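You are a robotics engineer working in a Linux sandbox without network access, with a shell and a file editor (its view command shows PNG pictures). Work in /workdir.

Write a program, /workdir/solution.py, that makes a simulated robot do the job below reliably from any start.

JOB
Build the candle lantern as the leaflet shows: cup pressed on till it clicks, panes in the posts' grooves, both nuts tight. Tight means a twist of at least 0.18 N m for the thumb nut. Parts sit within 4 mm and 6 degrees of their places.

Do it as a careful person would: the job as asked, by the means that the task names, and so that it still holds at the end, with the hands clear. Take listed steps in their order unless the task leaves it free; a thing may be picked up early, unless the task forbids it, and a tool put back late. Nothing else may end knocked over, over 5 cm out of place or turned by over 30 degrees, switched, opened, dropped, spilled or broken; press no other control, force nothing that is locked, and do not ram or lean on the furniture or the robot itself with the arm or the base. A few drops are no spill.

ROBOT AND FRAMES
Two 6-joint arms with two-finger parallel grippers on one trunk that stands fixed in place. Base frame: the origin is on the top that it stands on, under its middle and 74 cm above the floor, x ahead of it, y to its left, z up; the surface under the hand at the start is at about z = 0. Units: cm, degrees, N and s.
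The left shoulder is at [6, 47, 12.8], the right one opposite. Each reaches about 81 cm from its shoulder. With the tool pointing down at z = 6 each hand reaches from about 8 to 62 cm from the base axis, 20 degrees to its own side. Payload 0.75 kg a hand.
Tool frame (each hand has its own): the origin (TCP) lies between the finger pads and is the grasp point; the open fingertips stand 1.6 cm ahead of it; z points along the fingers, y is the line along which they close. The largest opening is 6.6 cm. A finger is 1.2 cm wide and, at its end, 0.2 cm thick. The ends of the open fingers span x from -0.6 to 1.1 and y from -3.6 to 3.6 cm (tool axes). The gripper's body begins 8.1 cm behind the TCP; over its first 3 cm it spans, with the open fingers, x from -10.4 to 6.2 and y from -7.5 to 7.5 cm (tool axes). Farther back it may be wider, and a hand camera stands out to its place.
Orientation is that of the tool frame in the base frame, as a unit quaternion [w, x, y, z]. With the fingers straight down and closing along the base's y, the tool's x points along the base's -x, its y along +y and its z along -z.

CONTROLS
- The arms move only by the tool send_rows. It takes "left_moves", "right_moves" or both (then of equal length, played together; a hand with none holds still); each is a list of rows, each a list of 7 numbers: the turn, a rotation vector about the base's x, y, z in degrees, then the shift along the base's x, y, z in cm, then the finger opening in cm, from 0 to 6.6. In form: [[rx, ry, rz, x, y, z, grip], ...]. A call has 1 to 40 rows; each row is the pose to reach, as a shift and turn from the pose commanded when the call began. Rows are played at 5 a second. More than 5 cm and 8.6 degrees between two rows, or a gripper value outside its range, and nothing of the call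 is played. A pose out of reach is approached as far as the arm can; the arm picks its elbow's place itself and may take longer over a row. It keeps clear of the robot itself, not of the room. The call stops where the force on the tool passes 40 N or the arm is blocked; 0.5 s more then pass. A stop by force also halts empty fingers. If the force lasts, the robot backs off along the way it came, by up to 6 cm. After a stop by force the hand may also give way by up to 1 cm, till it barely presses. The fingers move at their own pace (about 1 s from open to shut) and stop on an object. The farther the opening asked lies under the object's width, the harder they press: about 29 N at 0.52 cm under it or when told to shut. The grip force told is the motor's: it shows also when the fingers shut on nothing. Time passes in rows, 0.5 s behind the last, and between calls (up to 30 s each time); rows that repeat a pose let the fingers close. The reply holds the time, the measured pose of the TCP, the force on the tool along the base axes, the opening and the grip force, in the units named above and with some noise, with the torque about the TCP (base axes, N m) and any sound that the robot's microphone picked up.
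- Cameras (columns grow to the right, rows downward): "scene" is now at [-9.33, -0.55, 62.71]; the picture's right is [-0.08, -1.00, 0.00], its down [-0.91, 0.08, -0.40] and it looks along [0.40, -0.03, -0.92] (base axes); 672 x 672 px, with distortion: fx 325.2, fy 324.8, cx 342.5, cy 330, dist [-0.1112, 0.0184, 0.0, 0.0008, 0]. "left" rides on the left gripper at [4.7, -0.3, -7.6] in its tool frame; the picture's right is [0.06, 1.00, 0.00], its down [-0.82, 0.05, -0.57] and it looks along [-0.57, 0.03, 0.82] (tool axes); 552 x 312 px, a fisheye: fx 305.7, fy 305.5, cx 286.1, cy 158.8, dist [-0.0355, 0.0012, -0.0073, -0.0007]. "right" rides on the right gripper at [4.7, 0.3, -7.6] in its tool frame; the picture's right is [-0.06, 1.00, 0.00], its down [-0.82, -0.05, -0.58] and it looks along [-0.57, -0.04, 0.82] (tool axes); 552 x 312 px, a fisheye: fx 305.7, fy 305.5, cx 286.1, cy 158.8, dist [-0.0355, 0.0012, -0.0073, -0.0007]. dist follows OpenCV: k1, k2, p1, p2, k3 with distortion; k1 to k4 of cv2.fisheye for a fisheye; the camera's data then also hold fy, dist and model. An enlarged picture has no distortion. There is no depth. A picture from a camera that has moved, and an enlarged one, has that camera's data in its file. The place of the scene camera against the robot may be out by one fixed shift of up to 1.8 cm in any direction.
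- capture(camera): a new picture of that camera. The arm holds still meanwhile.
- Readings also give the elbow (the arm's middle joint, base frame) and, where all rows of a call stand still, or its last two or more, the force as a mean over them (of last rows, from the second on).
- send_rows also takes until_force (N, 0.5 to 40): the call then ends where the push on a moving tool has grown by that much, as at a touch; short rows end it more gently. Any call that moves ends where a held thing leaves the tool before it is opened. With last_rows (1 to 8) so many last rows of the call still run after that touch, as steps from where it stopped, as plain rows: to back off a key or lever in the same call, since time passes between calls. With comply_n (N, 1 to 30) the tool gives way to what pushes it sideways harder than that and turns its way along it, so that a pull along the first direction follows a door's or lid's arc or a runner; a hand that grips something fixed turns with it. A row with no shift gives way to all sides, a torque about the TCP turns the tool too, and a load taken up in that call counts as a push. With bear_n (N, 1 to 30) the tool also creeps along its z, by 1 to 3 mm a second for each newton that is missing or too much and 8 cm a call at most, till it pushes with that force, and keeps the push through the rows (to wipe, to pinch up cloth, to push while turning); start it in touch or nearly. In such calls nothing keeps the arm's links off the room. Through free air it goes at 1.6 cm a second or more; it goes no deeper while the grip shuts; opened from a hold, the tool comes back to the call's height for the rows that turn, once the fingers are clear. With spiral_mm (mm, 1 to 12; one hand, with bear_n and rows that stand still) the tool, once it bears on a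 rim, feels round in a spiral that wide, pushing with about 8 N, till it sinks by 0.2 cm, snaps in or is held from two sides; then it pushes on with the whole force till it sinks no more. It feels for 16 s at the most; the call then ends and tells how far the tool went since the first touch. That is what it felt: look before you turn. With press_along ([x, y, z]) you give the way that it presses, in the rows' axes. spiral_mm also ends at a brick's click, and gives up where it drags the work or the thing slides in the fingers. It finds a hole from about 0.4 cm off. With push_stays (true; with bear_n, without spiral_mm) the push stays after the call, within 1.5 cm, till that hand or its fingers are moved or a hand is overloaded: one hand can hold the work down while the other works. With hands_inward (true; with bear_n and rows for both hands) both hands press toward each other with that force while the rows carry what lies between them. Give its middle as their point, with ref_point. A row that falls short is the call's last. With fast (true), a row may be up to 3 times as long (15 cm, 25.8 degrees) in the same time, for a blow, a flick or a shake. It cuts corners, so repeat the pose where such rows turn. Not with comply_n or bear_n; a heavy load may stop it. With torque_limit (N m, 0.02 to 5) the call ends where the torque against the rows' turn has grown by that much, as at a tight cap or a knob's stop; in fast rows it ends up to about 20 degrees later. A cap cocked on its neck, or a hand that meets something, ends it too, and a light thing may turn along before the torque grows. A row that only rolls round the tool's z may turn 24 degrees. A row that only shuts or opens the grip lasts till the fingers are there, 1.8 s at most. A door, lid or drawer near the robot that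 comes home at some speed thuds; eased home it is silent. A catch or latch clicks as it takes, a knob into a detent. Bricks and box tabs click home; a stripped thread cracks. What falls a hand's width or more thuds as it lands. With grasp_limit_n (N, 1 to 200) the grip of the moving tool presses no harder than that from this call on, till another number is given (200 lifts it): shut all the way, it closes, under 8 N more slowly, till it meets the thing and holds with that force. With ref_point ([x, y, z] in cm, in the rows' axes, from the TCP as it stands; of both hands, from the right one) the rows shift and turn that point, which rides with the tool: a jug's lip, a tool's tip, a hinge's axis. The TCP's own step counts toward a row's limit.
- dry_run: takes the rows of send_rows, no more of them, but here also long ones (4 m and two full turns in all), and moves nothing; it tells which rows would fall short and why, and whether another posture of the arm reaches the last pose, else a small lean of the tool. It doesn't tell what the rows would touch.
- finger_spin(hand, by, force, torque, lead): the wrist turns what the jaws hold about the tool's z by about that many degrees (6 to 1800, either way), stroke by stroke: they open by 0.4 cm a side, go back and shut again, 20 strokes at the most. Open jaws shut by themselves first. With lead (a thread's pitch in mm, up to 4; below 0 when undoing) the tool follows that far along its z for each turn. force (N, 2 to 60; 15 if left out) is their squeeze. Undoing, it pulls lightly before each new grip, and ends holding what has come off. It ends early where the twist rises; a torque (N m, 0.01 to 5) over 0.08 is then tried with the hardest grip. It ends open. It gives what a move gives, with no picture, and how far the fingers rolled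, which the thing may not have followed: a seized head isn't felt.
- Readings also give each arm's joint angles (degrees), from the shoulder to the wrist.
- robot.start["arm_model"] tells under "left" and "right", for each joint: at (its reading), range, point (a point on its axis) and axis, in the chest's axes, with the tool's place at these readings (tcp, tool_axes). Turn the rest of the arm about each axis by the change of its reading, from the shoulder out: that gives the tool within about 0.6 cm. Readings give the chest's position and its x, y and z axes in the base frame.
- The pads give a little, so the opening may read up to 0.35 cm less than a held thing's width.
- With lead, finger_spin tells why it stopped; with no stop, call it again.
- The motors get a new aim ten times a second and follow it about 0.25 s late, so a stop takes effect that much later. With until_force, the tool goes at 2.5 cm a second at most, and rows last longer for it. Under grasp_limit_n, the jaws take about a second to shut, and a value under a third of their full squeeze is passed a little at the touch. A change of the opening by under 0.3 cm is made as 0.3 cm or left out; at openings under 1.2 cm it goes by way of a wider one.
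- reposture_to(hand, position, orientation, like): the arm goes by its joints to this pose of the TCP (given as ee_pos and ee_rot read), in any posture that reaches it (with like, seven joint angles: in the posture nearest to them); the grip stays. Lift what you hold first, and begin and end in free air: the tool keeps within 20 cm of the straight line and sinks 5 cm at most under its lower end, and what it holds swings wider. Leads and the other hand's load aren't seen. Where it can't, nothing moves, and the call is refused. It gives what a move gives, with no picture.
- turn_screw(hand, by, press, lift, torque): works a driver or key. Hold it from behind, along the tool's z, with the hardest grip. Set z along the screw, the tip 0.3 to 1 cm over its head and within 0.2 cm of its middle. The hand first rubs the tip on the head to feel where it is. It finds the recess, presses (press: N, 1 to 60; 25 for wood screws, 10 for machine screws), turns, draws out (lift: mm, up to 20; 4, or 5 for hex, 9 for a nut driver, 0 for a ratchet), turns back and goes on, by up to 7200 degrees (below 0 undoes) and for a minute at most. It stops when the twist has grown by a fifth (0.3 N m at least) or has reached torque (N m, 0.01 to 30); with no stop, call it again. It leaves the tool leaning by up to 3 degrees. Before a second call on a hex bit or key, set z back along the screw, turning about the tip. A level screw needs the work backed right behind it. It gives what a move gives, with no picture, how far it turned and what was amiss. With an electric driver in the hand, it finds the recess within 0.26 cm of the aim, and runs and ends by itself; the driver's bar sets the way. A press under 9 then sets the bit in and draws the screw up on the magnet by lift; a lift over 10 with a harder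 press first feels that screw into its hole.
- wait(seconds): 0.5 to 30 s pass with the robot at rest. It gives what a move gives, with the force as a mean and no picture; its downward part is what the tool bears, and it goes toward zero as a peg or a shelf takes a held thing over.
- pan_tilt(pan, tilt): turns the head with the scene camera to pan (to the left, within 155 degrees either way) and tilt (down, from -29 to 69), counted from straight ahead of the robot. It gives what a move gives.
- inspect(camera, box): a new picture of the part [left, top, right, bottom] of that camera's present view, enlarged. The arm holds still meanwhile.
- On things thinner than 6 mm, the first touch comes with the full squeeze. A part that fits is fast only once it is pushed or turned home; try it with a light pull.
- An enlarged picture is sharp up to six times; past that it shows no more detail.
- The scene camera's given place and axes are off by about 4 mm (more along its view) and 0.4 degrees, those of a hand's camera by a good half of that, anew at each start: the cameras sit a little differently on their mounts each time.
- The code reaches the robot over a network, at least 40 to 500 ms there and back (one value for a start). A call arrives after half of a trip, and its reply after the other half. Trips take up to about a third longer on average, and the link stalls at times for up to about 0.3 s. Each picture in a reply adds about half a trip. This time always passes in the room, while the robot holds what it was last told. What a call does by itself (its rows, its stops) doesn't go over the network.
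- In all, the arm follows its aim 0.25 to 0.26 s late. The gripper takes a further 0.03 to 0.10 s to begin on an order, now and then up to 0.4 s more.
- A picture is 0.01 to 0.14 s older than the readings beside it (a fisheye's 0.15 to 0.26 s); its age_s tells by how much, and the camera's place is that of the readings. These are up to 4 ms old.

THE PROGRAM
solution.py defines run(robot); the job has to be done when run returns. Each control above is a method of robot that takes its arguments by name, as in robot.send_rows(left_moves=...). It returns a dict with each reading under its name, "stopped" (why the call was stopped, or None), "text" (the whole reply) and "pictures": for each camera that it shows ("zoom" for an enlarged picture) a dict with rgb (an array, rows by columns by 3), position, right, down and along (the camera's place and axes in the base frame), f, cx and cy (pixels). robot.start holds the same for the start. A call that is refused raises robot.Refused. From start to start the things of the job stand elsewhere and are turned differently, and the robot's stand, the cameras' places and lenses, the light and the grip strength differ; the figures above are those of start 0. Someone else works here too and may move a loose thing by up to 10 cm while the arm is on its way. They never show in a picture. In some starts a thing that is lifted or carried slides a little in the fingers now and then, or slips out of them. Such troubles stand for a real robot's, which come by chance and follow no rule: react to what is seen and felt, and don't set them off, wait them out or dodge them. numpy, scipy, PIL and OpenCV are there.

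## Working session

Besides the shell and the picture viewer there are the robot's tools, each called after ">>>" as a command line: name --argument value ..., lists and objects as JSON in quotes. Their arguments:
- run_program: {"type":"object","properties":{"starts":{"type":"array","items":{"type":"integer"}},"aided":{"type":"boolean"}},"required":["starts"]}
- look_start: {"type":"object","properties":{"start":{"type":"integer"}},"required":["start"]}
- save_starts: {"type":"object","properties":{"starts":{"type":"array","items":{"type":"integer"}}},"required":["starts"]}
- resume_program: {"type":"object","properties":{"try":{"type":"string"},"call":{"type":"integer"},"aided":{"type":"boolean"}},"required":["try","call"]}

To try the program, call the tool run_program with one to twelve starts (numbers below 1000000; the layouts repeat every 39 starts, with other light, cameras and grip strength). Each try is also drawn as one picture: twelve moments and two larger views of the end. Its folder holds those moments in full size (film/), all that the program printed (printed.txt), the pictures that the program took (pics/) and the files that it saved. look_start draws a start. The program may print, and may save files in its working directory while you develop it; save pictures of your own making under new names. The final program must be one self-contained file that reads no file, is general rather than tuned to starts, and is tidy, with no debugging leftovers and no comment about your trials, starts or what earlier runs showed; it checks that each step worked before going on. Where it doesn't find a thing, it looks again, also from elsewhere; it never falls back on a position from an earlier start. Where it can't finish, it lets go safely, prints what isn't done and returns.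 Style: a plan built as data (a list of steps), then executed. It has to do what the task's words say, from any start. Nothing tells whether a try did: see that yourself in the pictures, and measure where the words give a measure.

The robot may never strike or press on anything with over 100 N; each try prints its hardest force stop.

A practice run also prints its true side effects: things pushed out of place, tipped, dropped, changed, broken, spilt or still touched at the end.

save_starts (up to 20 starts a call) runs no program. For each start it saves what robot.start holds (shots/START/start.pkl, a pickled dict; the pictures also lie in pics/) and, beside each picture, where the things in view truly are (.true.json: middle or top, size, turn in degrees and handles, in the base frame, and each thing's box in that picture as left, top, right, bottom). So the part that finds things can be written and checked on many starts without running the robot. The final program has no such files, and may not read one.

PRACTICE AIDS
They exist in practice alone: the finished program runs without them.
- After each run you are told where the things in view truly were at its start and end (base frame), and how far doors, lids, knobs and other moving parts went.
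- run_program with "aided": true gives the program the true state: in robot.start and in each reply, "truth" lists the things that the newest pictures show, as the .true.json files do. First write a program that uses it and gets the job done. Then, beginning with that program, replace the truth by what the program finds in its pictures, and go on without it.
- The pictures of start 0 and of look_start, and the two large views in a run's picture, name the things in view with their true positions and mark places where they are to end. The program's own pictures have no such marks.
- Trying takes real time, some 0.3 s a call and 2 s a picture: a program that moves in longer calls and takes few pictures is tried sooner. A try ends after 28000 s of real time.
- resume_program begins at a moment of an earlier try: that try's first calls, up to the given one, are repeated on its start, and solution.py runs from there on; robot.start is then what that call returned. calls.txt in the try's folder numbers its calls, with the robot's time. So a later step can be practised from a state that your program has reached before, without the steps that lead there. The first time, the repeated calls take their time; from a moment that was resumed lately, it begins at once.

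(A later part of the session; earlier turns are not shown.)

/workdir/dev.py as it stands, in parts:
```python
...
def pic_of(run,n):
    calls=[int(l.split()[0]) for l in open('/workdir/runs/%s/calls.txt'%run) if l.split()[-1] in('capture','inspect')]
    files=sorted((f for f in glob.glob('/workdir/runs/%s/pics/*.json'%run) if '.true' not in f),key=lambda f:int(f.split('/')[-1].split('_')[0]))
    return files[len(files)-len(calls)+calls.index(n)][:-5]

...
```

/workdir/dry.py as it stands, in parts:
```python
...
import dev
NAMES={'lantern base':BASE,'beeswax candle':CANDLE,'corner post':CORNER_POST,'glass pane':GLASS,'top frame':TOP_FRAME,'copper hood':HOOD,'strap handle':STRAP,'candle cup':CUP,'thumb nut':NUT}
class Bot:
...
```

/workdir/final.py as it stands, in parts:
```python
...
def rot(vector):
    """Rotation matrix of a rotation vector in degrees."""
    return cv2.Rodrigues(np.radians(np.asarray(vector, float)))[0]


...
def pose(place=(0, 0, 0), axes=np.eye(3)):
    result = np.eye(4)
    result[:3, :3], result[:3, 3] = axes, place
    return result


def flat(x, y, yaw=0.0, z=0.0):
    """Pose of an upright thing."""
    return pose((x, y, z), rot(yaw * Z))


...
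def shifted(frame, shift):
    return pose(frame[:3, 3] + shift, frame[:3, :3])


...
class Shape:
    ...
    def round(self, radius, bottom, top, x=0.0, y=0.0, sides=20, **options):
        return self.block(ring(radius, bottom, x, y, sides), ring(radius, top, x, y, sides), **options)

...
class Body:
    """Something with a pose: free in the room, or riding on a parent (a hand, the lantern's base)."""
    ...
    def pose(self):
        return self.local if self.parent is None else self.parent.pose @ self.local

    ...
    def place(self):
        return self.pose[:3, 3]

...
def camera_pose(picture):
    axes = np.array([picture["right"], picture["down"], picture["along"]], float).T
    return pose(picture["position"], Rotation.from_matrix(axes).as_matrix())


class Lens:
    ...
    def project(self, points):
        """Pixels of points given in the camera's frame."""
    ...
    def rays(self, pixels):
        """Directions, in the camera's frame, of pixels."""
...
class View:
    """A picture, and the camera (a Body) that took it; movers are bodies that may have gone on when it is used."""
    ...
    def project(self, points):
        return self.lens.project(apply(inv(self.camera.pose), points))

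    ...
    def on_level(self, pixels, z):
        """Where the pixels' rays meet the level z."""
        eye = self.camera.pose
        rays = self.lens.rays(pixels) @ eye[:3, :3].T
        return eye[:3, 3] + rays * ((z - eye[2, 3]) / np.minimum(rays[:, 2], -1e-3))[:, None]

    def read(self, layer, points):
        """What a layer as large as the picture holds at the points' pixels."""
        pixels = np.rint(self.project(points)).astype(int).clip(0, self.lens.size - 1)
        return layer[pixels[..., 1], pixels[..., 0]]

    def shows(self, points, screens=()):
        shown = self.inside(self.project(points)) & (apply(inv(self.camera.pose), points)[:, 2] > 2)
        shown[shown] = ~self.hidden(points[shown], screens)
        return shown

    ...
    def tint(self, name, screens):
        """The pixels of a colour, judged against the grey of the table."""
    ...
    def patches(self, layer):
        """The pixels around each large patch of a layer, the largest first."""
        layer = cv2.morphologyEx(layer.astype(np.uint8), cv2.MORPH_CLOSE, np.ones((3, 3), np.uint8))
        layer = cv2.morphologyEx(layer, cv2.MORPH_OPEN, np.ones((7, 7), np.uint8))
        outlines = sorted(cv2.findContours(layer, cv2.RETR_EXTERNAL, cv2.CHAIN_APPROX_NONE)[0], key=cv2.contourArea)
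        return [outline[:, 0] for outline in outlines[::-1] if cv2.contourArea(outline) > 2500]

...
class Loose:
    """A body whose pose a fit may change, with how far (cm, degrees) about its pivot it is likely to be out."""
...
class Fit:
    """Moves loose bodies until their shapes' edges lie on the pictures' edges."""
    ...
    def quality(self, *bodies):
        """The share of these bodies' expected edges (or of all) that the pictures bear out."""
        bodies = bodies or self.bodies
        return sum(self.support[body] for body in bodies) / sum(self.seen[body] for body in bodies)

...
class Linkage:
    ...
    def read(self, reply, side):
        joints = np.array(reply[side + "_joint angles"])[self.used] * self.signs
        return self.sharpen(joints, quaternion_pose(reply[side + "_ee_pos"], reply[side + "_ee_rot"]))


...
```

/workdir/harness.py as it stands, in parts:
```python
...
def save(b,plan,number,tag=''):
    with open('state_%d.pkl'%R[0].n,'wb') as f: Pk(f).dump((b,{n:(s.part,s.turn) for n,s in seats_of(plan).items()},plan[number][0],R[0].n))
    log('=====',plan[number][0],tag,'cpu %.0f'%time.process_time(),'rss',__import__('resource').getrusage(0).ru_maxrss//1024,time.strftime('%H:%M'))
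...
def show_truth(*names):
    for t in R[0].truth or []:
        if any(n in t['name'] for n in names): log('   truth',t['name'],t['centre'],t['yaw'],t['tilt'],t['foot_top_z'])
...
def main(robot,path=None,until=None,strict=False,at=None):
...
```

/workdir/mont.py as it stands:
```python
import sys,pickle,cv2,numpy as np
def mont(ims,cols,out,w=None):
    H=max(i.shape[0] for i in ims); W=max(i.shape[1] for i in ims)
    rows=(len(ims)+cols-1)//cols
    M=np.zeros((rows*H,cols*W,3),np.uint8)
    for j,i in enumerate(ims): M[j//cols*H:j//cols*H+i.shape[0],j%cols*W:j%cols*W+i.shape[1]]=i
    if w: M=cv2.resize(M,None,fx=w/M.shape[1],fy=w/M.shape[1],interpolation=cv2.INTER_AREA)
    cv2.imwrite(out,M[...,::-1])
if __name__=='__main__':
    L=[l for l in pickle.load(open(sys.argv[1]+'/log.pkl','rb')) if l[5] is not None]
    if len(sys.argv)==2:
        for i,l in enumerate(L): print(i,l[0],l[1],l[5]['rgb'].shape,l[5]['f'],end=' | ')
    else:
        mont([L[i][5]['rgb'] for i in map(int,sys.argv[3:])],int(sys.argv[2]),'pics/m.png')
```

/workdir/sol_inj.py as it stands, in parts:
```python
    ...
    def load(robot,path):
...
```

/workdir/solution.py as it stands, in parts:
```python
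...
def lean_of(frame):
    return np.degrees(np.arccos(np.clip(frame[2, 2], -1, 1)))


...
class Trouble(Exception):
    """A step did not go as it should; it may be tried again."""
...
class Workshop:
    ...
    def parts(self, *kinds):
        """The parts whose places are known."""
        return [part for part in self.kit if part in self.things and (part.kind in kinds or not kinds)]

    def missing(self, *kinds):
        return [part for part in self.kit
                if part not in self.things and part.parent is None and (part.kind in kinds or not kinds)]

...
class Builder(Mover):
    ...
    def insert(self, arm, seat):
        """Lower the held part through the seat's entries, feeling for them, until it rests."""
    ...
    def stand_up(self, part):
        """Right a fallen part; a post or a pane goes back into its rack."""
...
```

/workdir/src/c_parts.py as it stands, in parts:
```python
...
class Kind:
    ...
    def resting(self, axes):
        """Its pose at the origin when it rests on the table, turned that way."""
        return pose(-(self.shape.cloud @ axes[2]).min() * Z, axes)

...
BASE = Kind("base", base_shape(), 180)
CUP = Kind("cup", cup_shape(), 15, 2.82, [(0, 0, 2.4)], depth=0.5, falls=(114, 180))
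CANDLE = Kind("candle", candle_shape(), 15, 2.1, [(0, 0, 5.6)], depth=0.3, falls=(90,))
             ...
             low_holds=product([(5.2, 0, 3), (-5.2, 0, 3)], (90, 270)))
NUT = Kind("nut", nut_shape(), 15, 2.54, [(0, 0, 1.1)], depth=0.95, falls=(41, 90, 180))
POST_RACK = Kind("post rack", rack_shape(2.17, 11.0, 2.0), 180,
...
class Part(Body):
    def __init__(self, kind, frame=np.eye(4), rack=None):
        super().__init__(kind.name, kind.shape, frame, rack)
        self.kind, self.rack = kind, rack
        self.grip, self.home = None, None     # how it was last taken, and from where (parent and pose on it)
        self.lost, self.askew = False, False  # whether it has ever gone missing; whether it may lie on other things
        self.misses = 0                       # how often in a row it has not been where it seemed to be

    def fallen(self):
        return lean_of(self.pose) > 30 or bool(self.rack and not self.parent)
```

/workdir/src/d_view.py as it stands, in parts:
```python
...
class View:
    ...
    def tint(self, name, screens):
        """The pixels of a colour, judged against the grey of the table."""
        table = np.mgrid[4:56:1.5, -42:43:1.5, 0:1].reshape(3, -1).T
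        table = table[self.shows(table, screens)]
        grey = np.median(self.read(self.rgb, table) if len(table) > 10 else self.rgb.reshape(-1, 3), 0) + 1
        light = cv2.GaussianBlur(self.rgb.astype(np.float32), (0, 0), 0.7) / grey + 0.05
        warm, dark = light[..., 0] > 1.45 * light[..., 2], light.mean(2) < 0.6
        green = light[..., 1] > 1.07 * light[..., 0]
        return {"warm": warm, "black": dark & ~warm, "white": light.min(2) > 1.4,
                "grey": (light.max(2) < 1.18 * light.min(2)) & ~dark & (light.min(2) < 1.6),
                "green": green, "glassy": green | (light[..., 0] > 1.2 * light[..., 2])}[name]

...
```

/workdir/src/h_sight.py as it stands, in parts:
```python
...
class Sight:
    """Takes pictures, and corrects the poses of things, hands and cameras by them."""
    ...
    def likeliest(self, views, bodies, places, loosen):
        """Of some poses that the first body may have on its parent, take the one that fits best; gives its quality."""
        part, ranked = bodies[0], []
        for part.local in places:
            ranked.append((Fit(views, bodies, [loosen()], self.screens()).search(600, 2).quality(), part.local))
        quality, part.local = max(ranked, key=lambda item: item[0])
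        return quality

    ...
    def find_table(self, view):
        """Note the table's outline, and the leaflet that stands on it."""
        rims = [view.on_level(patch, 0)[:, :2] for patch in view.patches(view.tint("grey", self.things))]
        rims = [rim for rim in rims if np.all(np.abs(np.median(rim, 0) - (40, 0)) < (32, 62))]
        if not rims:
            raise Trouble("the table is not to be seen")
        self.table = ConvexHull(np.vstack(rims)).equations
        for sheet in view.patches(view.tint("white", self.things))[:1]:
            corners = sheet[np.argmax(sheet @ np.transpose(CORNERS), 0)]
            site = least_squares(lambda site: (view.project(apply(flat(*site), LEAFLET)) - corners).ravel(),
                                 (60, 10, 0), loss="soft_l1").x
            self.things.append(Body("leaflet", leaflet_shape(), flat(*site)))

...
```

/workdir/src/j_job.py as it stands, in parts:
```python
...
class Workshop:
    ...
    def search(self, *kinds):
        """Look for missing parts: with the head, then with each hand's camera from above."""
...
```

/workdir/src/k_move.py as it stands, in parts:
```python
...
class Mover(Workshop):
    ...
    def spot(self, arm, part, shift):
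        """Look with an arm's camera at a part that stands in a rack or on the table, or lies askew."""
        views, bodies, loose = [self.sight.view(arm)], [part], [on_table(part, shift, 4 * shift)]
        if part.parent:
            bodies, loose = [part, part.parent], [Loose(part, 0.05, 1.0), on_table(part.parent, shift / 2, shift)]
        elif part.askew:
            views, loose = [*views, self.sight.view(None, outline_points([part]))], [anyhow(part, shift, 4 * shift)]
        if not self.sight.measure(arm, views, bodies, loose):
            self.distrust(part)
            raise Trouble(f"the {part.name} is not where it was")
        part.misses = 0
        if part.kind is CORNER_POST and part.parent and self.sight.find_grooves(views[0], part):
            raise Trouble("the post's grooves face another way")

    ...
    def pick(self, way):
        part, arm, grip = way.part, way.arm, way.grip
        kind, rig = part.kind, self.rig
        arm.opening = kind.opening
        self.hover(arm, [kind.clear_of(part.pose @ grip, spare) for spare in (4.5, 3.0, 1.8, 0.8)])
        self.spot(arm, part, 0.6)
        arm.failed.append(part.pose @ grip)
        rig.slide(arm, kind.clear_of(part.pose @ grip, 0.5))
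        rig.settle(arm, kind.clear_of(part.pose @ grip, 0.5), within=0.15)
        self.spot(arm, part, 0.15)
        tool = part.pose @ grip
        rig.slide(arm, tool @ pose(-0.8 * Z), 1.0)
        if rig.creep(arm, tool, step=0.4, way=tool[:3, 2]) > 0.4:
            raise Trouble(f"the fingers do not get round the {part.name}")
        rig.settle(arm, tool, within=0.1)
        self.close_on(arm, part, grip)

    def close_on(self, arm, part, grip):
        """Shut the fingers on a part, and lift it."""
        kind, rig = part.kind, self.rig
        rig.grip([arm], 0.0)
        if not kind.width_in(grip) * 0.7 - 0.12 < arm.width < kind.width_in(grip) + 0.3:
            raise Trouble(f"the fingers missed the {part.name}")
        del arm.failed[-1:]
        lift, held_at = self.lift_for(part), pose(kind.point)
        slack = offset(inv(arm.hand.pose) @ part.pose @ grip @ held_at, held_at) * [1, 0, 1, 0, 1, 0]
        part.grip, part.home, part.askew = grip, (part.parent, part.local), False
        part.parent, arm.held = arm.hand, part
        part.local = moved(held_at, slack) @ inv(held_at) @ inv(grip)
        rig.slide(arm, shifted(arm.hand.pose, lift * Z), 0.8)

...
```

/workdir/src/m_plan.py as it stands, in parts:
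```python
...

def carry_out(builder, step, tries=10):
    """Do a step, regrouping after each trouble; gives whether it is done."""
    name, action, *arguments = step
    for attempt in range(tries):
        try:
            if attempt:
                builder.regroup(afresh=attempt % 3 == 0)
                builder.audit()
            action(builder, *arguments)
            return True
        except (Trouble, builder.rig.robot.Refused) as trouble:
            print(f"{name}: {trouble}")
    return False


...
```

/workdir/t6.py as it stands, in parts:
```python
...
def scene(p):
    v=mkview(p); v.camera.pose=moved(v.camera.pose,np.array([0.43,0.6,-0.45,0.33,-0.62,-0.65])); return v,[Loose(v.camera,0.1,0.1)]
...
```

View /workdir/o.jpg

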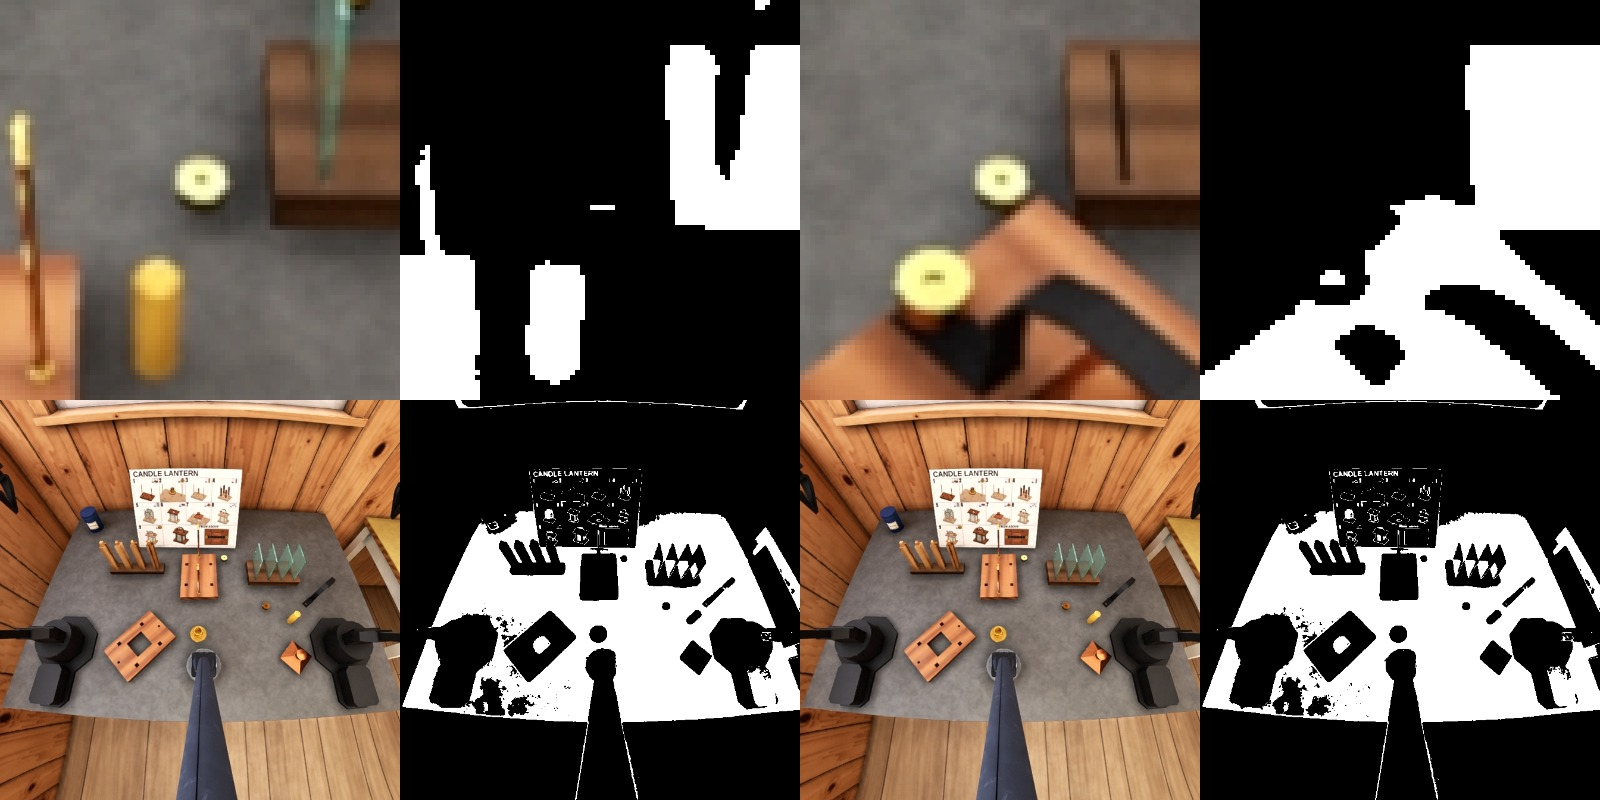

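```bash
cd /workdir && cat > t60.py <<'E'
from dev import *
from PIL import Image
import os
cv2.setNumThreads(1)
def L(d): return sorted([f for f in os.listdir(d) if f.endswith('png')],key=lambda f:int(f.split('_')[0]))
def pic(d,f):
    p=json.load(open(d+'/'+f[:-3]+'json')); p['rgb']=np.array(Image.open(d+'/'+f).convert('RGB')); return p
def view(d,f):
    p=pic(d,f); return View(p,Body('c',None,camera_pose(p)))
E
cat > t61.py <<'E'
from t60 import *
def both(d,f):
    v=view(d,f); m=((v.rgb[...,0].astype(int)>1.5*v.rgb[...,2])&(v.rgb[...,0]>50)|(v.rgb.min(2)>150)).astype(np.uint8); m[150:]=0; m[:,:230]=0; m[:,345:]=0
    n,lab,st,c=cv2.connectedComponentsWithStats(cv2.morphologyEx(m,cv2.MORPH_CLOSE,np.ones((7,7),np.uint8)))
    if n<2: return
    k=1+st[1:,4].argmax()
    if not(900<st[k,4]<6000 and 0.8<st[k,2]/st[k,3]<1.25 and 40<st[k,2]<85 and v.camera.place[2]<17): return
    # put the camera at the height that the nut's size tells
    ray=v.lens.rays([c[k]])[0]@v.camera.pose[:3,:3].T; dist=2.56*305.6/st[k,2]
    top=v.camera.place+ray*dist; v.camera.pose=shifted(v.camera.pose,(1.35-top[2])*Z)
    p=Part(NUT,flat(top[0],top[1])); out=[]
    for axes in (np.eye(3),rot(180*X)):
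        p.pose=flat(top[0],top[1])@NUT.resting(axes)
        out.append(Fit([v],[p],[Loose(p,0.3,0)],[]).search(600,2).quality())
    return st[k,2],np.round(out,2)
for r in sys.argv[1:]:
    d='runs/%s/pics'%r; res=[]
    for f in L(d):
        if ('right' in f or 'left' in f) and int(f.split('_')[0])>150:
            o=both(d,f)
            if o: res.append('%s w%d %.2f/%.2f'%(f[:-4].replace('_right','r').replace('_left','l'),o[0],*o[1]))
    print(r,' | '.join(res))
E
for r in 092_start215 092_start211 092_start212 092_start219 092_start220 092_start246 092_start221 092_start217; do python3 t61.py $r & done; wait
python3 - <<'E'
from t60 import *
rows=[]
for d in sorted(glob.glob('runs/0[789]*/pics')):
    fs=[f for f in L(d) if 'scene' in f and int(f.split('_')[0])<9]
    if len(fs)<3: continue
    v=view(d,fs[2]); ps=v.patches(v.tint('grey',[]))
    o=[]
    for p in ps:
        m=cv2.moments(p); c=v.on_level([(m['m10']/m['m00'],m['m01']/m['m00'])],0)[0,:2]; o.append((c.round(),np.median(v.on_level(p,0)[:,:2],0).round(),int(m['m00'])))
    rows.append((d,o))
print(len(rows),'main centroid x',sorted(o[0][0][0] for d,o in rows)[:6],'median x',sorted(o[0][1][0] for d,o in rows)[:6],'y',max(abs(o[0][0][1]) for d,o in rows))
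ok=lambda c:np.all(np.abs(c-(40,0))<(32,62))
print('differ',[(d,k,x) for d,o in rows for k,x in enumerate(o) if ok(x[0])!=ok(x[1])])
E
```

```text
092_start211 755r w59 0.86/0.75 | 759r w75 0.87/0.76 | 789r w57 0.75/0.59 | 791r w74 0.81/0.61
092_start220 741r w58 0.62/0.67 | 744r w72 0.78/0.69 | 779r w54 0.48/0.68 | 781r w72 0.80/0.70
092_start212 802r w58 0.75/0.70 | 807r w77 0.79/0.70 | 833r w56 0.73/0.66 | 835r w75 0.77/0.65
092_start221 158l w84 0.64/0.58 | 175l w74 0.76/0.64 | 812r w60 0.71/0.69 | 816r w76 0.81/0.66 | 855l w62 0.58/0.67 | 858l w77 0.70/0.62 | 885r w59 0.63/0.70 | 892r w76 0.82/0.67
092_start246 771r w57 0.70/0.68 | 775r w75 0.81/0.67 | 810r w55 0.60/0.68 | 813r w77 0.87/0.71 | 835r w58 0.85/0.70 | 837r w76 0.87/0.71
092_start219 759r w64 0.57/0.60 | 761r w77 0.67/0.58 | 973r w58 0.78/0.60 | 978r w75 0.80/0.59
092_start217 353r w59 0.82/0.68 | 355r w76 0.84/0.67 | 379r w75 0.86/0.67 | 382l w48 0.40/0.35 | 385l w75 0.82/0.66 | 392l w84 0.79/0.60 | 406l w72 0.85/0.68 | 845r w57 0.88/0.74 | 847r w76 0.82/0.62 | 882l w58 0.83/0.69 | 884l w74 0.84/0.68 | 891l w84 0.65/0.55 | 905l w73 0.80/0.62 | 908r w58 0.78/0.71 | 912r w78 0.85/0.66
092_start215 737r w57 0.83/0.72 | 740r w76 0.82/0.65 | 763r w56 0.44/0.62 | 765r w73 0.73/0.87 | 816r w56 0.69/0.65 | 818r w76 0.78/0.64 | 838r w57 0.69/0.71 | 842r w77 0.82/0.68 | 869r w51 0.39/0.39 | 904r w57 0.84/0.71 | 907r w76 0.80/0.63 | 940r w54 0.52/0.76 | 943r w75 0.57/0.76 | 954r w58 0.50/0.72 | 957r w75 0.58/0.73 | 964r w59 0.46/0.65 | 966r w75 0.47/0.74 | 977r w55 0.62/0.77 | 979r w74 0.60/0.73 | 987r w55 0.50/0.82 | 992r w73 0.41/0.81 | 1002r w55 0.41/0.82 | 1006r w74 0.56/0.78 | 1016r w56 0.58/0.71 | 1018r w74 0.61/0.77 | 1025r w58 0.51/0.64 | 1028r w75 0.63/0.79 | 1036r w56 0.56/0.67 | 1039r w72 0.62/0.68
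73 main centroid x [np.float64(9.0), np.float64(11.0), np.float64(13.0), np.float64(14.0), np.float64(14.0), np.float64(15.0)] median x [np.float64(3.0), np.float64(8.0), np.float64(9.0), np.float64(10.0), np.float64(11.0), np.float64(16.0)] y 8.0
differ [('runs/072_start159/pics', 1, (array([76., 47.]), array([71., 48.]), 2737)), ('runs/082_start165/pics', 3, (array([75., 47.]), array([70., 48.]), 2548)), ('runs/082_start166/pics', 3, (array([73., 34.]), array([69., 33.]), 2532)), ('runs/082_start172/pics', 1, (array([74., 35.]), array([70., 33.]), 3609)), ('runs/083_start178/pics', 0, (array([ 9., -5.]), array([ 3., 16.]), 184058)), ('runs/084_start172/pics', 1, (array([74., 35.]), array([70., 33.]), 3641)), ('runs/084_start194/pics', 2, (array([76., 48.]), array([71., 48.]), 2945)), ('runs/084_start198/pics', 1, (array([75., 47.]), array([70., 45.]), 3897)), ('runs/089_start204/pics', 3, (array([75., 49.]), array([70., 48.]), 2661)), ('runs/089_start205/pics', 1, (array([72., 34.]), array([67., 32.]), 3545)), ('runs/092_start211/pics', 1, (array([73., 33.]), array([67., 32.]), 4945)), ('runs/092_start217/pics', 0, (array([11., -4.]), array([ 8., 17.]), 197555))]
```

```bash
cd /workdir && cat > t62.py <<'E'
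from t60 import *
import re
truth={}
for d in glob.glob('shots/*'):
    for f in glob.glob(d+'/pics/*scene.true.json'):
        T=json.load(open(f)); T=T if isinstance(T,list) else T['things']
        truth[int(os.path.basename(d))%39]=[t['centre'] for t in T if t['name']=='thumb nut']
out=[];leaf=[]
for d in sorted(glob.glob('runs/0[6789]*/pics')):
    fs=[f for f in L(d) if 'scene' in f and int(f.split('_')[0])<9]
    if len(fs)<3: continue
    v=view(d,fs[2]); n=int(re.search(r'start(\d+)',d)[1])
    table=np.mgrid[4:56:1.5,-42:43:1.5,0:1].reshape(3,-1).T; grey=np.median(v.read(v.rgb,table[v.shows(table)]),0)+1
    light=cv2.GaussianBlur(v.rgb.astype(np.float32),(0,0),0.7)/grey+0.05
    for c in truth[n%39]:
        x,y=v.project(np.array(c)).astype(int); w=light[y-12:y+13,x-12:x+13].reshape(-1,3); b=w[w.min(1)>1.25]
        if len(b)>25: out.append((round(float(np.median(b[:,0]/b[:,2])),2),round(float(np.median(b.min(1))),2),round(float(np.median(b[:,1])),2),len(b),n,c[:2]))
    sh=v.patches(v.tint('white',[]))
    if sh:
        m=cv2.drawContours(np.zeros(light.shape[:2],np.uint8),[sh[0]],-1,1,-1)>0; b=light[m&(light.min(2)>1.4)]; leaf.append(round(float(np.percentile(b[:,0]/b[:,2],75)),2))
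print(sorted(out)); print('leaflet',sorted(leaf)[::8],max(leaf))
E
python3 t62.py
```

```text
[(0.72, 1.33, 1.78, 26, 153, [50.5, -20.8]), (0.82, 1.42, 1.71, 46, 210, [50.3, -17.1]), (0.83, 1.42, 1.76, 27, 175, [44.5, -31.0]), (0.86, 1.39, 1.72, 63, 132, [50.3, -17.1]), (0.86, 1.43, 1.74, 57, 132, [50.3, -17.1]), (0.89, 1.43, 1.65, 113, 172, [62.5, -29.2]), (0.89, 1.45, 1.64, 118, 172, [62.5, -29.2]), (0.9, 1.37, 1.57, 93, 211, [62.5, -29.2]), (0.9, 1.37, 1.67, 142, 203, [48.0, -22.0]), (0.9, 1.43, 1.74, 42, 180, [56.3, -11.9]), (0.92, 1.4, 1.66, 68, 171, [50.3, -17.1]), (0.93, 1.49, 1.82, 81, 102, [56.3, -11.9]), (0.93, 1.57, 1.86, 97, 102, [56.3, -11.9]), (0.93, 1.81, 1.86, 75, 182, [52.8, 6.5]), (0.94, 1.35, 1.61, 35, 219, [56.3, -11.9]), (1.01, 2.07, 2.26, 133, 132, [30.0, -8.1]), (1.03, 2.06, 2.31, 139, 210, [30.0, -8.1]), (1.04, 2.07, 2.27, 133, 132, [30.0, -8.1]), (1.05, 1.91, 2.09, 92, 205, [41.5, -12.6]), (1.05, 2.0, 2.24, 118, 171, [30.0, -8.1]), (1.08, 1.73, 2.06, 101, 206, [30.1, -15.5]), (1.08, 1.89, 2.15, 75, 166, [41.5, -12.6]), (1.1, 1.95, 2.32, 109, 180, [42.2, -3.5]), (1.1, 1.99, 2.35, 91, 102, [42.2, -3.5]), (1.1, 2.03, 2.34, 88, 102, [42.2, -3.5]), (1.11, 1.89, 2.23, 75, 127, [41.5, -12.6]), (1.11, 1.91, 2.21, 75, 127, [41.5, -12.6]), (1.13, 1.74, 2.09, 78, 219, [42.2, -3.5]), (1.14, 1.83, 2.22, 117, 203, [31.3, -15.7]), (1.15, 1.71, 2.17, 71, 220, [42.7, -8.2]), (1.18, 1.75, 2.16, 133, 164, [31.3, -15.7]), (1.19, 1.73, 2.17, 83, 176, [44.8, -23.2]), (1.21, 1.8, 2.3, 89, 141, [42.2, -3.5]), (1.22, 1.6, 2.06, 76, 140, [32.8, -14.2]), (1.22, 1.63, 2.07, 67, 215, [44.8, -23.2]), (1.23, 1.72, 2.26, 83, 151, [36.7, -13.7]), (1.25, 1.54, 2.0, 77, 211, [47.8, -11.2]), (1.27, 1.59, 2.15, 80, 142, [42.7, -8.2]), (1.27, 1.65, 2.18, 68, 172, [47.8, -11.2]), (1.3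, 1.64, 2.16, 65, 172, [47.8, -11.2]), (1.31, 1.47, 2.04, 75, 173, [24.1, -3.4]), (1.31, 1.51, 2.09, 86, 167, [30.1, -15.5]), (1.32, 1.61, 2.2, 68, 179, [32.8, -14.2]), (1.33, 1.66, 2.28, 107, 181, [42.7, -8.2]), (1.37, 1.45, 2.03, 64, 204, [50.4, -1.3]), (1.37, 1.72, 2.35, 102, 103, [42.7, -8.2]), (1.38, 1.7, 2.34, 101, 103, [42.7, -8.2]), (1.4, 1.54, 2.22, 97, 101, [32.8, -14.2]), (1.4, 1.54, 2.23, 92, 155, [25.5, -2.0]), (1.41, 1.53, 2.22, 95, 101, [32.8, -14.2]), (1.43, 1.42, 2.03, 79, 212, [24.1, -3.4]), (1.44, 1.58, 2.22, 66, 190, [36.7, -13.7]), (1.45, 1.46, 2.18, 77, 218, [32.8, -14.2]), (1.45, 1.47, 2.14, 88, 161, [24.4, -13.4]), (1.45, 1.55, 2.29, 115, 194, [25.5, -2.0]), (1.46, 1.39, 2.06, 70, 199, [28.1, 17.6]), (1.46, 1.5, 2.22, 108, 200, [24.4, -13.4]), (1.47, 1.41, 2.09, 56, 174, [29.3, -43.9]), (1.48, 1.45, 2.1, 91, 189, [21.3, -2.0]), (1.49, 1.46, 2.24, 124, 216, [3.3, -22.0]), (1.54, 1.37, 2.15, 84, 160, [28.1, 17.6]), (1.54, 1.42, 2.11, 39, 169, [19.6, 4.4]), (1.56, 1.39, 2.21, 116, 177, [3.3, -22.0]), (1.57, 1.33, 2.03, 51, 213, [29.3, -43.9]), (1.58, 1.36, 2.13, 54, 182, [29.5, 11.9]), (1.61, 1.36, 2.14, 44, 221, [29.5, 11.9]), (1.63, 1.38, 2.21, 143, 217, [17.4, -6.1]), (1.64, 1.37, 2.16, 66, 150, [21.3, -2.0]), (1.65, 1.29, 2.13, 123, 108, [7.0, -11.0]), (1.66, 1.31, 2.09, 48, 198, [24.2, -11.8]), (1.69, 1.29, 2.11, 41, 105, [9.2, -20.0]), (1.72, 1.31, 2.23, 55, 147, [7.0, -11.0]), (1.76, 1.3, 2.23, 75, 178, [17.4, -6.1])]
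leaflet [0.84, 0.86, 0.87, 0.87, 0.88, 0.89, 0.89, 0.89, 0.9, 0.9, 0.91, 0.92, 0.92, 0.94] 0.94
```

```bash
cd /workdir && cp -r src src_bak13 && python3 - <<'E'
def sub(f,a,b):
    s=open(f).read(); assert s.count(a)==1,(f,a,s.count(a)); open(f,'w').write(s.replace(a,b))
sub('src/d_view.py','''        green = light[..., 1] > 1.07 * light[..., 0]
        return {"warm": warm, "black": dark & ~warm, "white": light.min(2) > 1.4,
''','''        green, white = light[..., 1] > 1.07 * light[..., 0], light.min(2) > 1.4
        glare = white & (light[..., 0] > 0.97 * light[..., 2])
        return {"warm": warm, "brass": warm | glare, "black": dark & ~warm, "white": white,
''')
sub('src/c_parts.py','depth=0.5, falls=(114, 180))','depth=0.5, tint="brass", falls=(114, 180))')
sub('src/c_parts.py','depth=0.95, falls=(41, 90, 180))','depth=0.95, tint="brass", falls=(41, 90, 180))')
sub('src/c_parts.py','# how often in a row it has not been where it seemed to be','# how often it has not been where it seemed to be, since it was taken')
sub('src/h_sight.py','''        rims = [rim for rim in rims if np.all(np.abs(np.median(rim, 0) - (40, 0)) < (32, 62))]
''','''        rims[1:] = [rim for rim in rims[1:] if np.all(np.abs(np.median(rim, 0) - (40, 0)) < (32, 62))]
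''')
s=open('src/h_sight.py').read().rstrip('\n')+'''

    def find_top(self, view, nut):
        """Of a nut's two ways up, take the one that a picture from close by shows; gives whether that is news."""
        upright, over = nut.local, nut.local @ pose(nut.kind.height * Z, rot(180 * X))
        quality = self.likeliest([view], [nut], [upright, over], lambda: Loose(nut, 0.3, 0))
        log('top', round(quality, 2), lean_of(nut.pose).round())
        nut.local = over if nut.fallen() and quality > self.GOOD else upright
        return nut.fallen()
'''
open('src/h_sight.py','w').write(s)
sub('src/k_move.py','''        part.misses = 0
''','')
sub('src/k_move.py','''        self.spot(arm, part, 0.15)
''','''        if kind is NUT and part.lost and not (part.parent or part.fallen()) and self.sight.find_top(self.sight.view(arm), part):
            raise Trouble("the nut lies upside down")
        self.spot(arm, part, 0.15)
''')
sub('src/k_move.py','''part.grip, part.home, part.askew = grip, (part.parent, part.local), False
''','''part.grip, part.home, part.askew, part.misses = grip, (part.parent, part.local), False, 0
''')
sub('src/m_plan.py','tries=10','tries=15')
E
python3 build.py; tail -5 src/g_plan.py | head -3; tail -c 200 src/h_sight.py; head -c 120 src/i_hunt.py; cat build.py
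cat > sol_inj.py <<'E'
import sys; sys.path.insert(0,'/workdir')
def run(robot):
    import harness as H
    H.cv2.setNumThreads(1); H.LIMIT[:]=1750,9
    b,plan,first=H.load(robot,'082_start168/state_791.pkl')
    n=max(b.parts(H.NUT),key=lambda n:n.place[0])
    # believe the upright nut to be upside down: righting it turns it over
    n.local=n.local@H.pose(1.6*H.Z,H.rot(180*H.X)); G=H.Sight.measure
    H.Sight.measure=lambda s,arm,views,bodies,loose,least=0.5,rest=0.0: G(s,arm,views,bodies,loose,0.2,rest)
    b.stand_up(n); H.Sight.measure=G; n.lost=True
    H.log('TURNED OVER; believed',H.fmt(n.pose)); H.show_truth('nut'); H.save(b,plan,first)
    for step in plan[first:first+2]:
        print(step[0],H.carry_out(b,step)); H.show_truth('nut')
E
cp sol_inj.py solution.py
```

```text
3168 lines; long: [(1912, 128)]
        while kept[-1] < len(path) - 1:
            at = kept[-1]
            kept.append(next(k for k in range(len(path) - 1, at, -1) if k == at + 1 or (
 lambda: Loose(nut, 0.3, 0))
        log('top', round(quality, 2), lean_of(nut.pose).round())
        nut.local = over if nut.fallen() and quality > self.GOOD else upright
        return nut.fallen()


# ---------------------------------------------------------------- finding a part that has fallen

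def anyhow(part, sh"""concatenate src/*.py into final.py, without dev lines"""
import glob,re,ast,sys
text=''.join(open(f).read() for f in sorted(glob.glob('/workdir/src/*.py')))
lines=[l for l in text.split('\n') if not re.match(r'\s*(log|spy)\(',l)]
head=open('/workdir/head.txt').read()
out=head+'\n'.join(lines)
tree=ast.parse(out)
assert 'log(' not in out and 'spy(' not in out
open('/workdir/final.py','w').write(out)
# unused names, long lines
for fn in ast.walk(tree):
    if isinstance(fn,ast.FunctionDef):
        st={n.id for n in ast.walk(fn) if isinstance(n,ast.Name) and isinstance(n.ctx,ast.Store)}|{a.arg for a in fn.args.args}
        ld={n.id for n in ast.walk(fn) if isinstance(n,ast.Name) and isinstance(n.ctx,ast.Load)}
        un=st-ld-{'_','self','cls'}
        if un: print('unused in',fn.name,un)
words=re.findall(r'\w+',out)
for n in ast.walk(tree):
    if isinstance(n,(ast.FunctionDef,ast.ClassDef)) and words.count(n.name)<2 and n.name not in('__init__','run'): print('never used',n.name)
for n in tree.body:
    if isinstance(n,ast.Assign):
        for t in ast.walk(n.targets[0]):
            if isinstance(t,ast.Name) and words.count(t.id)<2: print('never used',t.id)
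long=[(i+1,len(l)) for i,l in enumerate(out.split('\n')) if len(l)>125]
print(len(out.split('\n')),'lines; long:',long)
```

>>> resume_program --try "082_start168" --call 791 --aided true

```text
start 168: the program ran to its end; ended at 1628 s after 194 calls; force stops 0; side effects: none; picture: runs/093_start168/film.png
truly, at the start (base frame, cm): lantern base middle [45.1, 6.5, 9.5], turned 92.0 degrees; beeswax candle middle [31.2, 6.3, 3.5], turned 87.0 degrees; corner post middle [47.5, 45.4, 8.5], turned -90.0 degrees; glass pane middle [45.5, -9.4, 7.0], turned 0.0 degrees; corner post middle [47.5, 39.8, 8.5], turned 0.0 degrees; glass pane middle [45.5, -14.4, 7.0], turned 0.0 degrees; corner post middle [47.5, 34.2, 8.5], turned -90.0 degrees; glass pane middle [45.5, -19.6, 7.0], turned 0.0 degrees; corner post middle [47.5, 28.6, 8.5], turned 180.0 degrees; glass pane middle [45.5, -24.4, 7.0], turned 0.0 degrees; top frame middle [32.8, 35.4, 0.8], turned 81.0 degrees; copper hood middle [26.6, -1.8, 2.8], turned -171.0 degrees; strap handle middle [54.6, -21.1, 3.8], turned -95.0 degrees; candle cup middle [30.5, 17.9, 1.7], turned -3.0 degrees; thumb nut middle [32.5, -26.1, 0.8], turned -161.0 degrees; thumb nut middle [16.2, -24.7, 0.8], turned 143.0 degrees
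truly, at the end (base frame, cm): lantern base middle [16.4, -5.8, 9.5], turned -136.0 degrees; corner post middle [23.3, -5.9, 8.7], turned 134.0 degrees; glass pane middle [13.1, -9.2, 8.7], turned 134.0 degrees; corner post middle [16.4, -12.6, 8.7], turned 44.0 degrees; glass pane middle [19.9, -9.3, 8.7], turned 44.0 degrees; corner post middle [9.7, -5.7, 8.7], turned -45.0 degrees; glass pane middle [13.1, -2.3, 8.7], turned 44.0 degrees; corner post middle [16.5, 1.0, 8.7], turned -136.0 degrees; glass pane middle [19.9, -2.4, 8.7], turned 134.0 degrees; top frame middle [16.5, -5.8, 16.0], turned 44.0 degrees; copper hood middle [16.6, -5.8, 18.8], turned -136.0 degrees; strap handle middle [16.4, -6.0, 20.6], turned -136.0 degrees; candle cup middle [16.4, -5.8, 3.9], turned 131.0 degrees; thumb nut middle [22.5, 0.1, 18.5], turned -145.0 degrees; thumb nut middle [10.3, -11.8, 18.5], turned -129.0 degrees
set nut 1 on its rod: the nut lies upside down
set nut 1 on its rod True
set nut 2 on its rod True
```

```bash
cd /workdir && grep -v "look \|still \|entry" runs/093_start168/log.txt | cut -c1-170 | head -50; python3 - <<'E'
def sub(f,a,b):
    s=open(f).read(); assert s.count(a)==1,(f,a,s.count(a)); open(f,'w').write(s.replace(a,b))
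sub('src/k_move.py','''        if kind is NUT and part.lost and not (part.parent or part.fallen()) and self.sight.find_top(self.sight.view(arm), part):
''','''        may_be_over = kind is NUT and part.lost and part.parent is None and not part.fallen()
        if may_be_over and self.sight.find_top(self.sight.view(arm), part):
''')
E
python3 build.py
cat > sol_map.py <<'E'
import sys; sys.path.insert(0,'/workdir')
def run(robot):
    import harness as H
    H.cv2.setNumThreads(1); H.LIMIT[:]=1750,5
    b=H.main(robot,until='press the cup')
    for p in b.parts(H.NUT,H.CUP,H.STRAP): print(p.name,p.place[:2].round(1),end='; ')
    print('missing',[p.name for p in b.missing()])
E
cp sol_map.py solution.py
```

```text
[791 0s] STAND nut (32.32 -26.13 1.60 y-0.0 l180.0) right 2.8 (24.00 -26.00 1.28 y90.0 l90.0) tilt 33.0
[806 1320s] INHAND nut sunk 0.57 [ 0.23 -0.01 -0.38 -0.3  -0.5  -0.23] 0.56
[818 1339s] STAND nut (24.02 -26.46 1.28 y90.3 l90.0) right 4.0 (44.00 -40.00 0.00 y45.0 l0.0) tilt 33.0
[834 1371s] INHAND nut sunk 0.04 [-0.02 -0.03 -0.03 -0.11  0.15  0.16] 0.75
[850 1395s] TURNED OVER; believed (44.12 -39.88 -0.00 y45.0 l0.0)
[850 1395s]    truth thumb nut [44.3, -39.9, 1.1] -178.0 180 [0.3, 1.9]
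[850 1395s]    truth thumb nut [16.2, -24.7, 0.8] 143.0 0 [0.0, 1.6]
[850 1395s] ===== set nut 1 on its rod  cpu 9 rss 184 05:35
[850 1395s] WAY nut 1 right 1.8
[854 1405s] top 0.85 180.0
[854 1405s] PRINT set nut 1 on its rod: the nut lies upside down
[859 1414s] AUDIT base 0.82/147 frame 0.90/281 hood 0.89/226 strap 0.70/310 cup 0.93/1 candle 0.00/0 post 0.78/78 post 0.71/49 post 0.00/0 post 0.00/0 pane 0.00/0 pane 0.
[859 1414s] STAND nut (44.09 -39.92 1.60 y45.0 l180.0) right 2.4 (40.00 -42.00 1.26 y-45.0 l90.0) tilt 33.0
[871 1437s] INHAND nut sunk 0.11 [-0.04 -0.05 -0.06 -0.62  1.02 -0.49] 0.8
[882 1454s] STAND nut (40.08 -42.17 1.26 y-45.1 l90.0) right 3.8 (38.00 -38.00 0.00 y-45.0 l0.0) tilt 33.0
[896 1486s] INHAND nut sunk 0.02 [ 0.07 -0.09 -0.08  0.1  -0.33 -0.09] 0.87
[910 1508s] WAY nut 1 right 1.8
[915 1519s] top 0.9 0.0
[925 1534s] INHAND nut sunk -0.01 [ 0.02 -0.02 -0.01  0.04  0.32  0.02] 0.8
[942 1561s] seated 0.5860112428101886 [ 0.05  0.04  0.59  0.48 -0.56 -0.17]
[946 1564s] DONE nut 1 [ 0.05  0.01  0.6   0.01  0.01 -0.1 ]
[946 1564s]    truth thumb nut [22.6, 0.1, 18.5] -145.0 0 [17.7, 19.3]
[946 1564s]    truth thumb nut [16.2, -24.7, 0.8] 143.0 0 [0.0, 1.6]
[946 1564s] WAY nut 2 right 2.3
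[963 1596s] INHAND nut sunk 0.02 [-0.01 -0.02 -0.03  0.38  0.41  0.  ] 0.81
[981 1624s] seated 0.5980916272265034 [-0.03 -0.02  0.6   0.6   0.12  0.08]
[985 1627s] DONE nut 2 [0.01 0.03 0.61 0.71 0.19 0.03]
[985 1627s]    truth thumb nut [22.5, 0.1, 18.5] -145.0 0 [17.7, 19.3]
[985 1627s]    truth thumb nut [10.3, -11.8, 18.5] -129.0 0 [17.7, 19.3]
3169 lines; long: []
```

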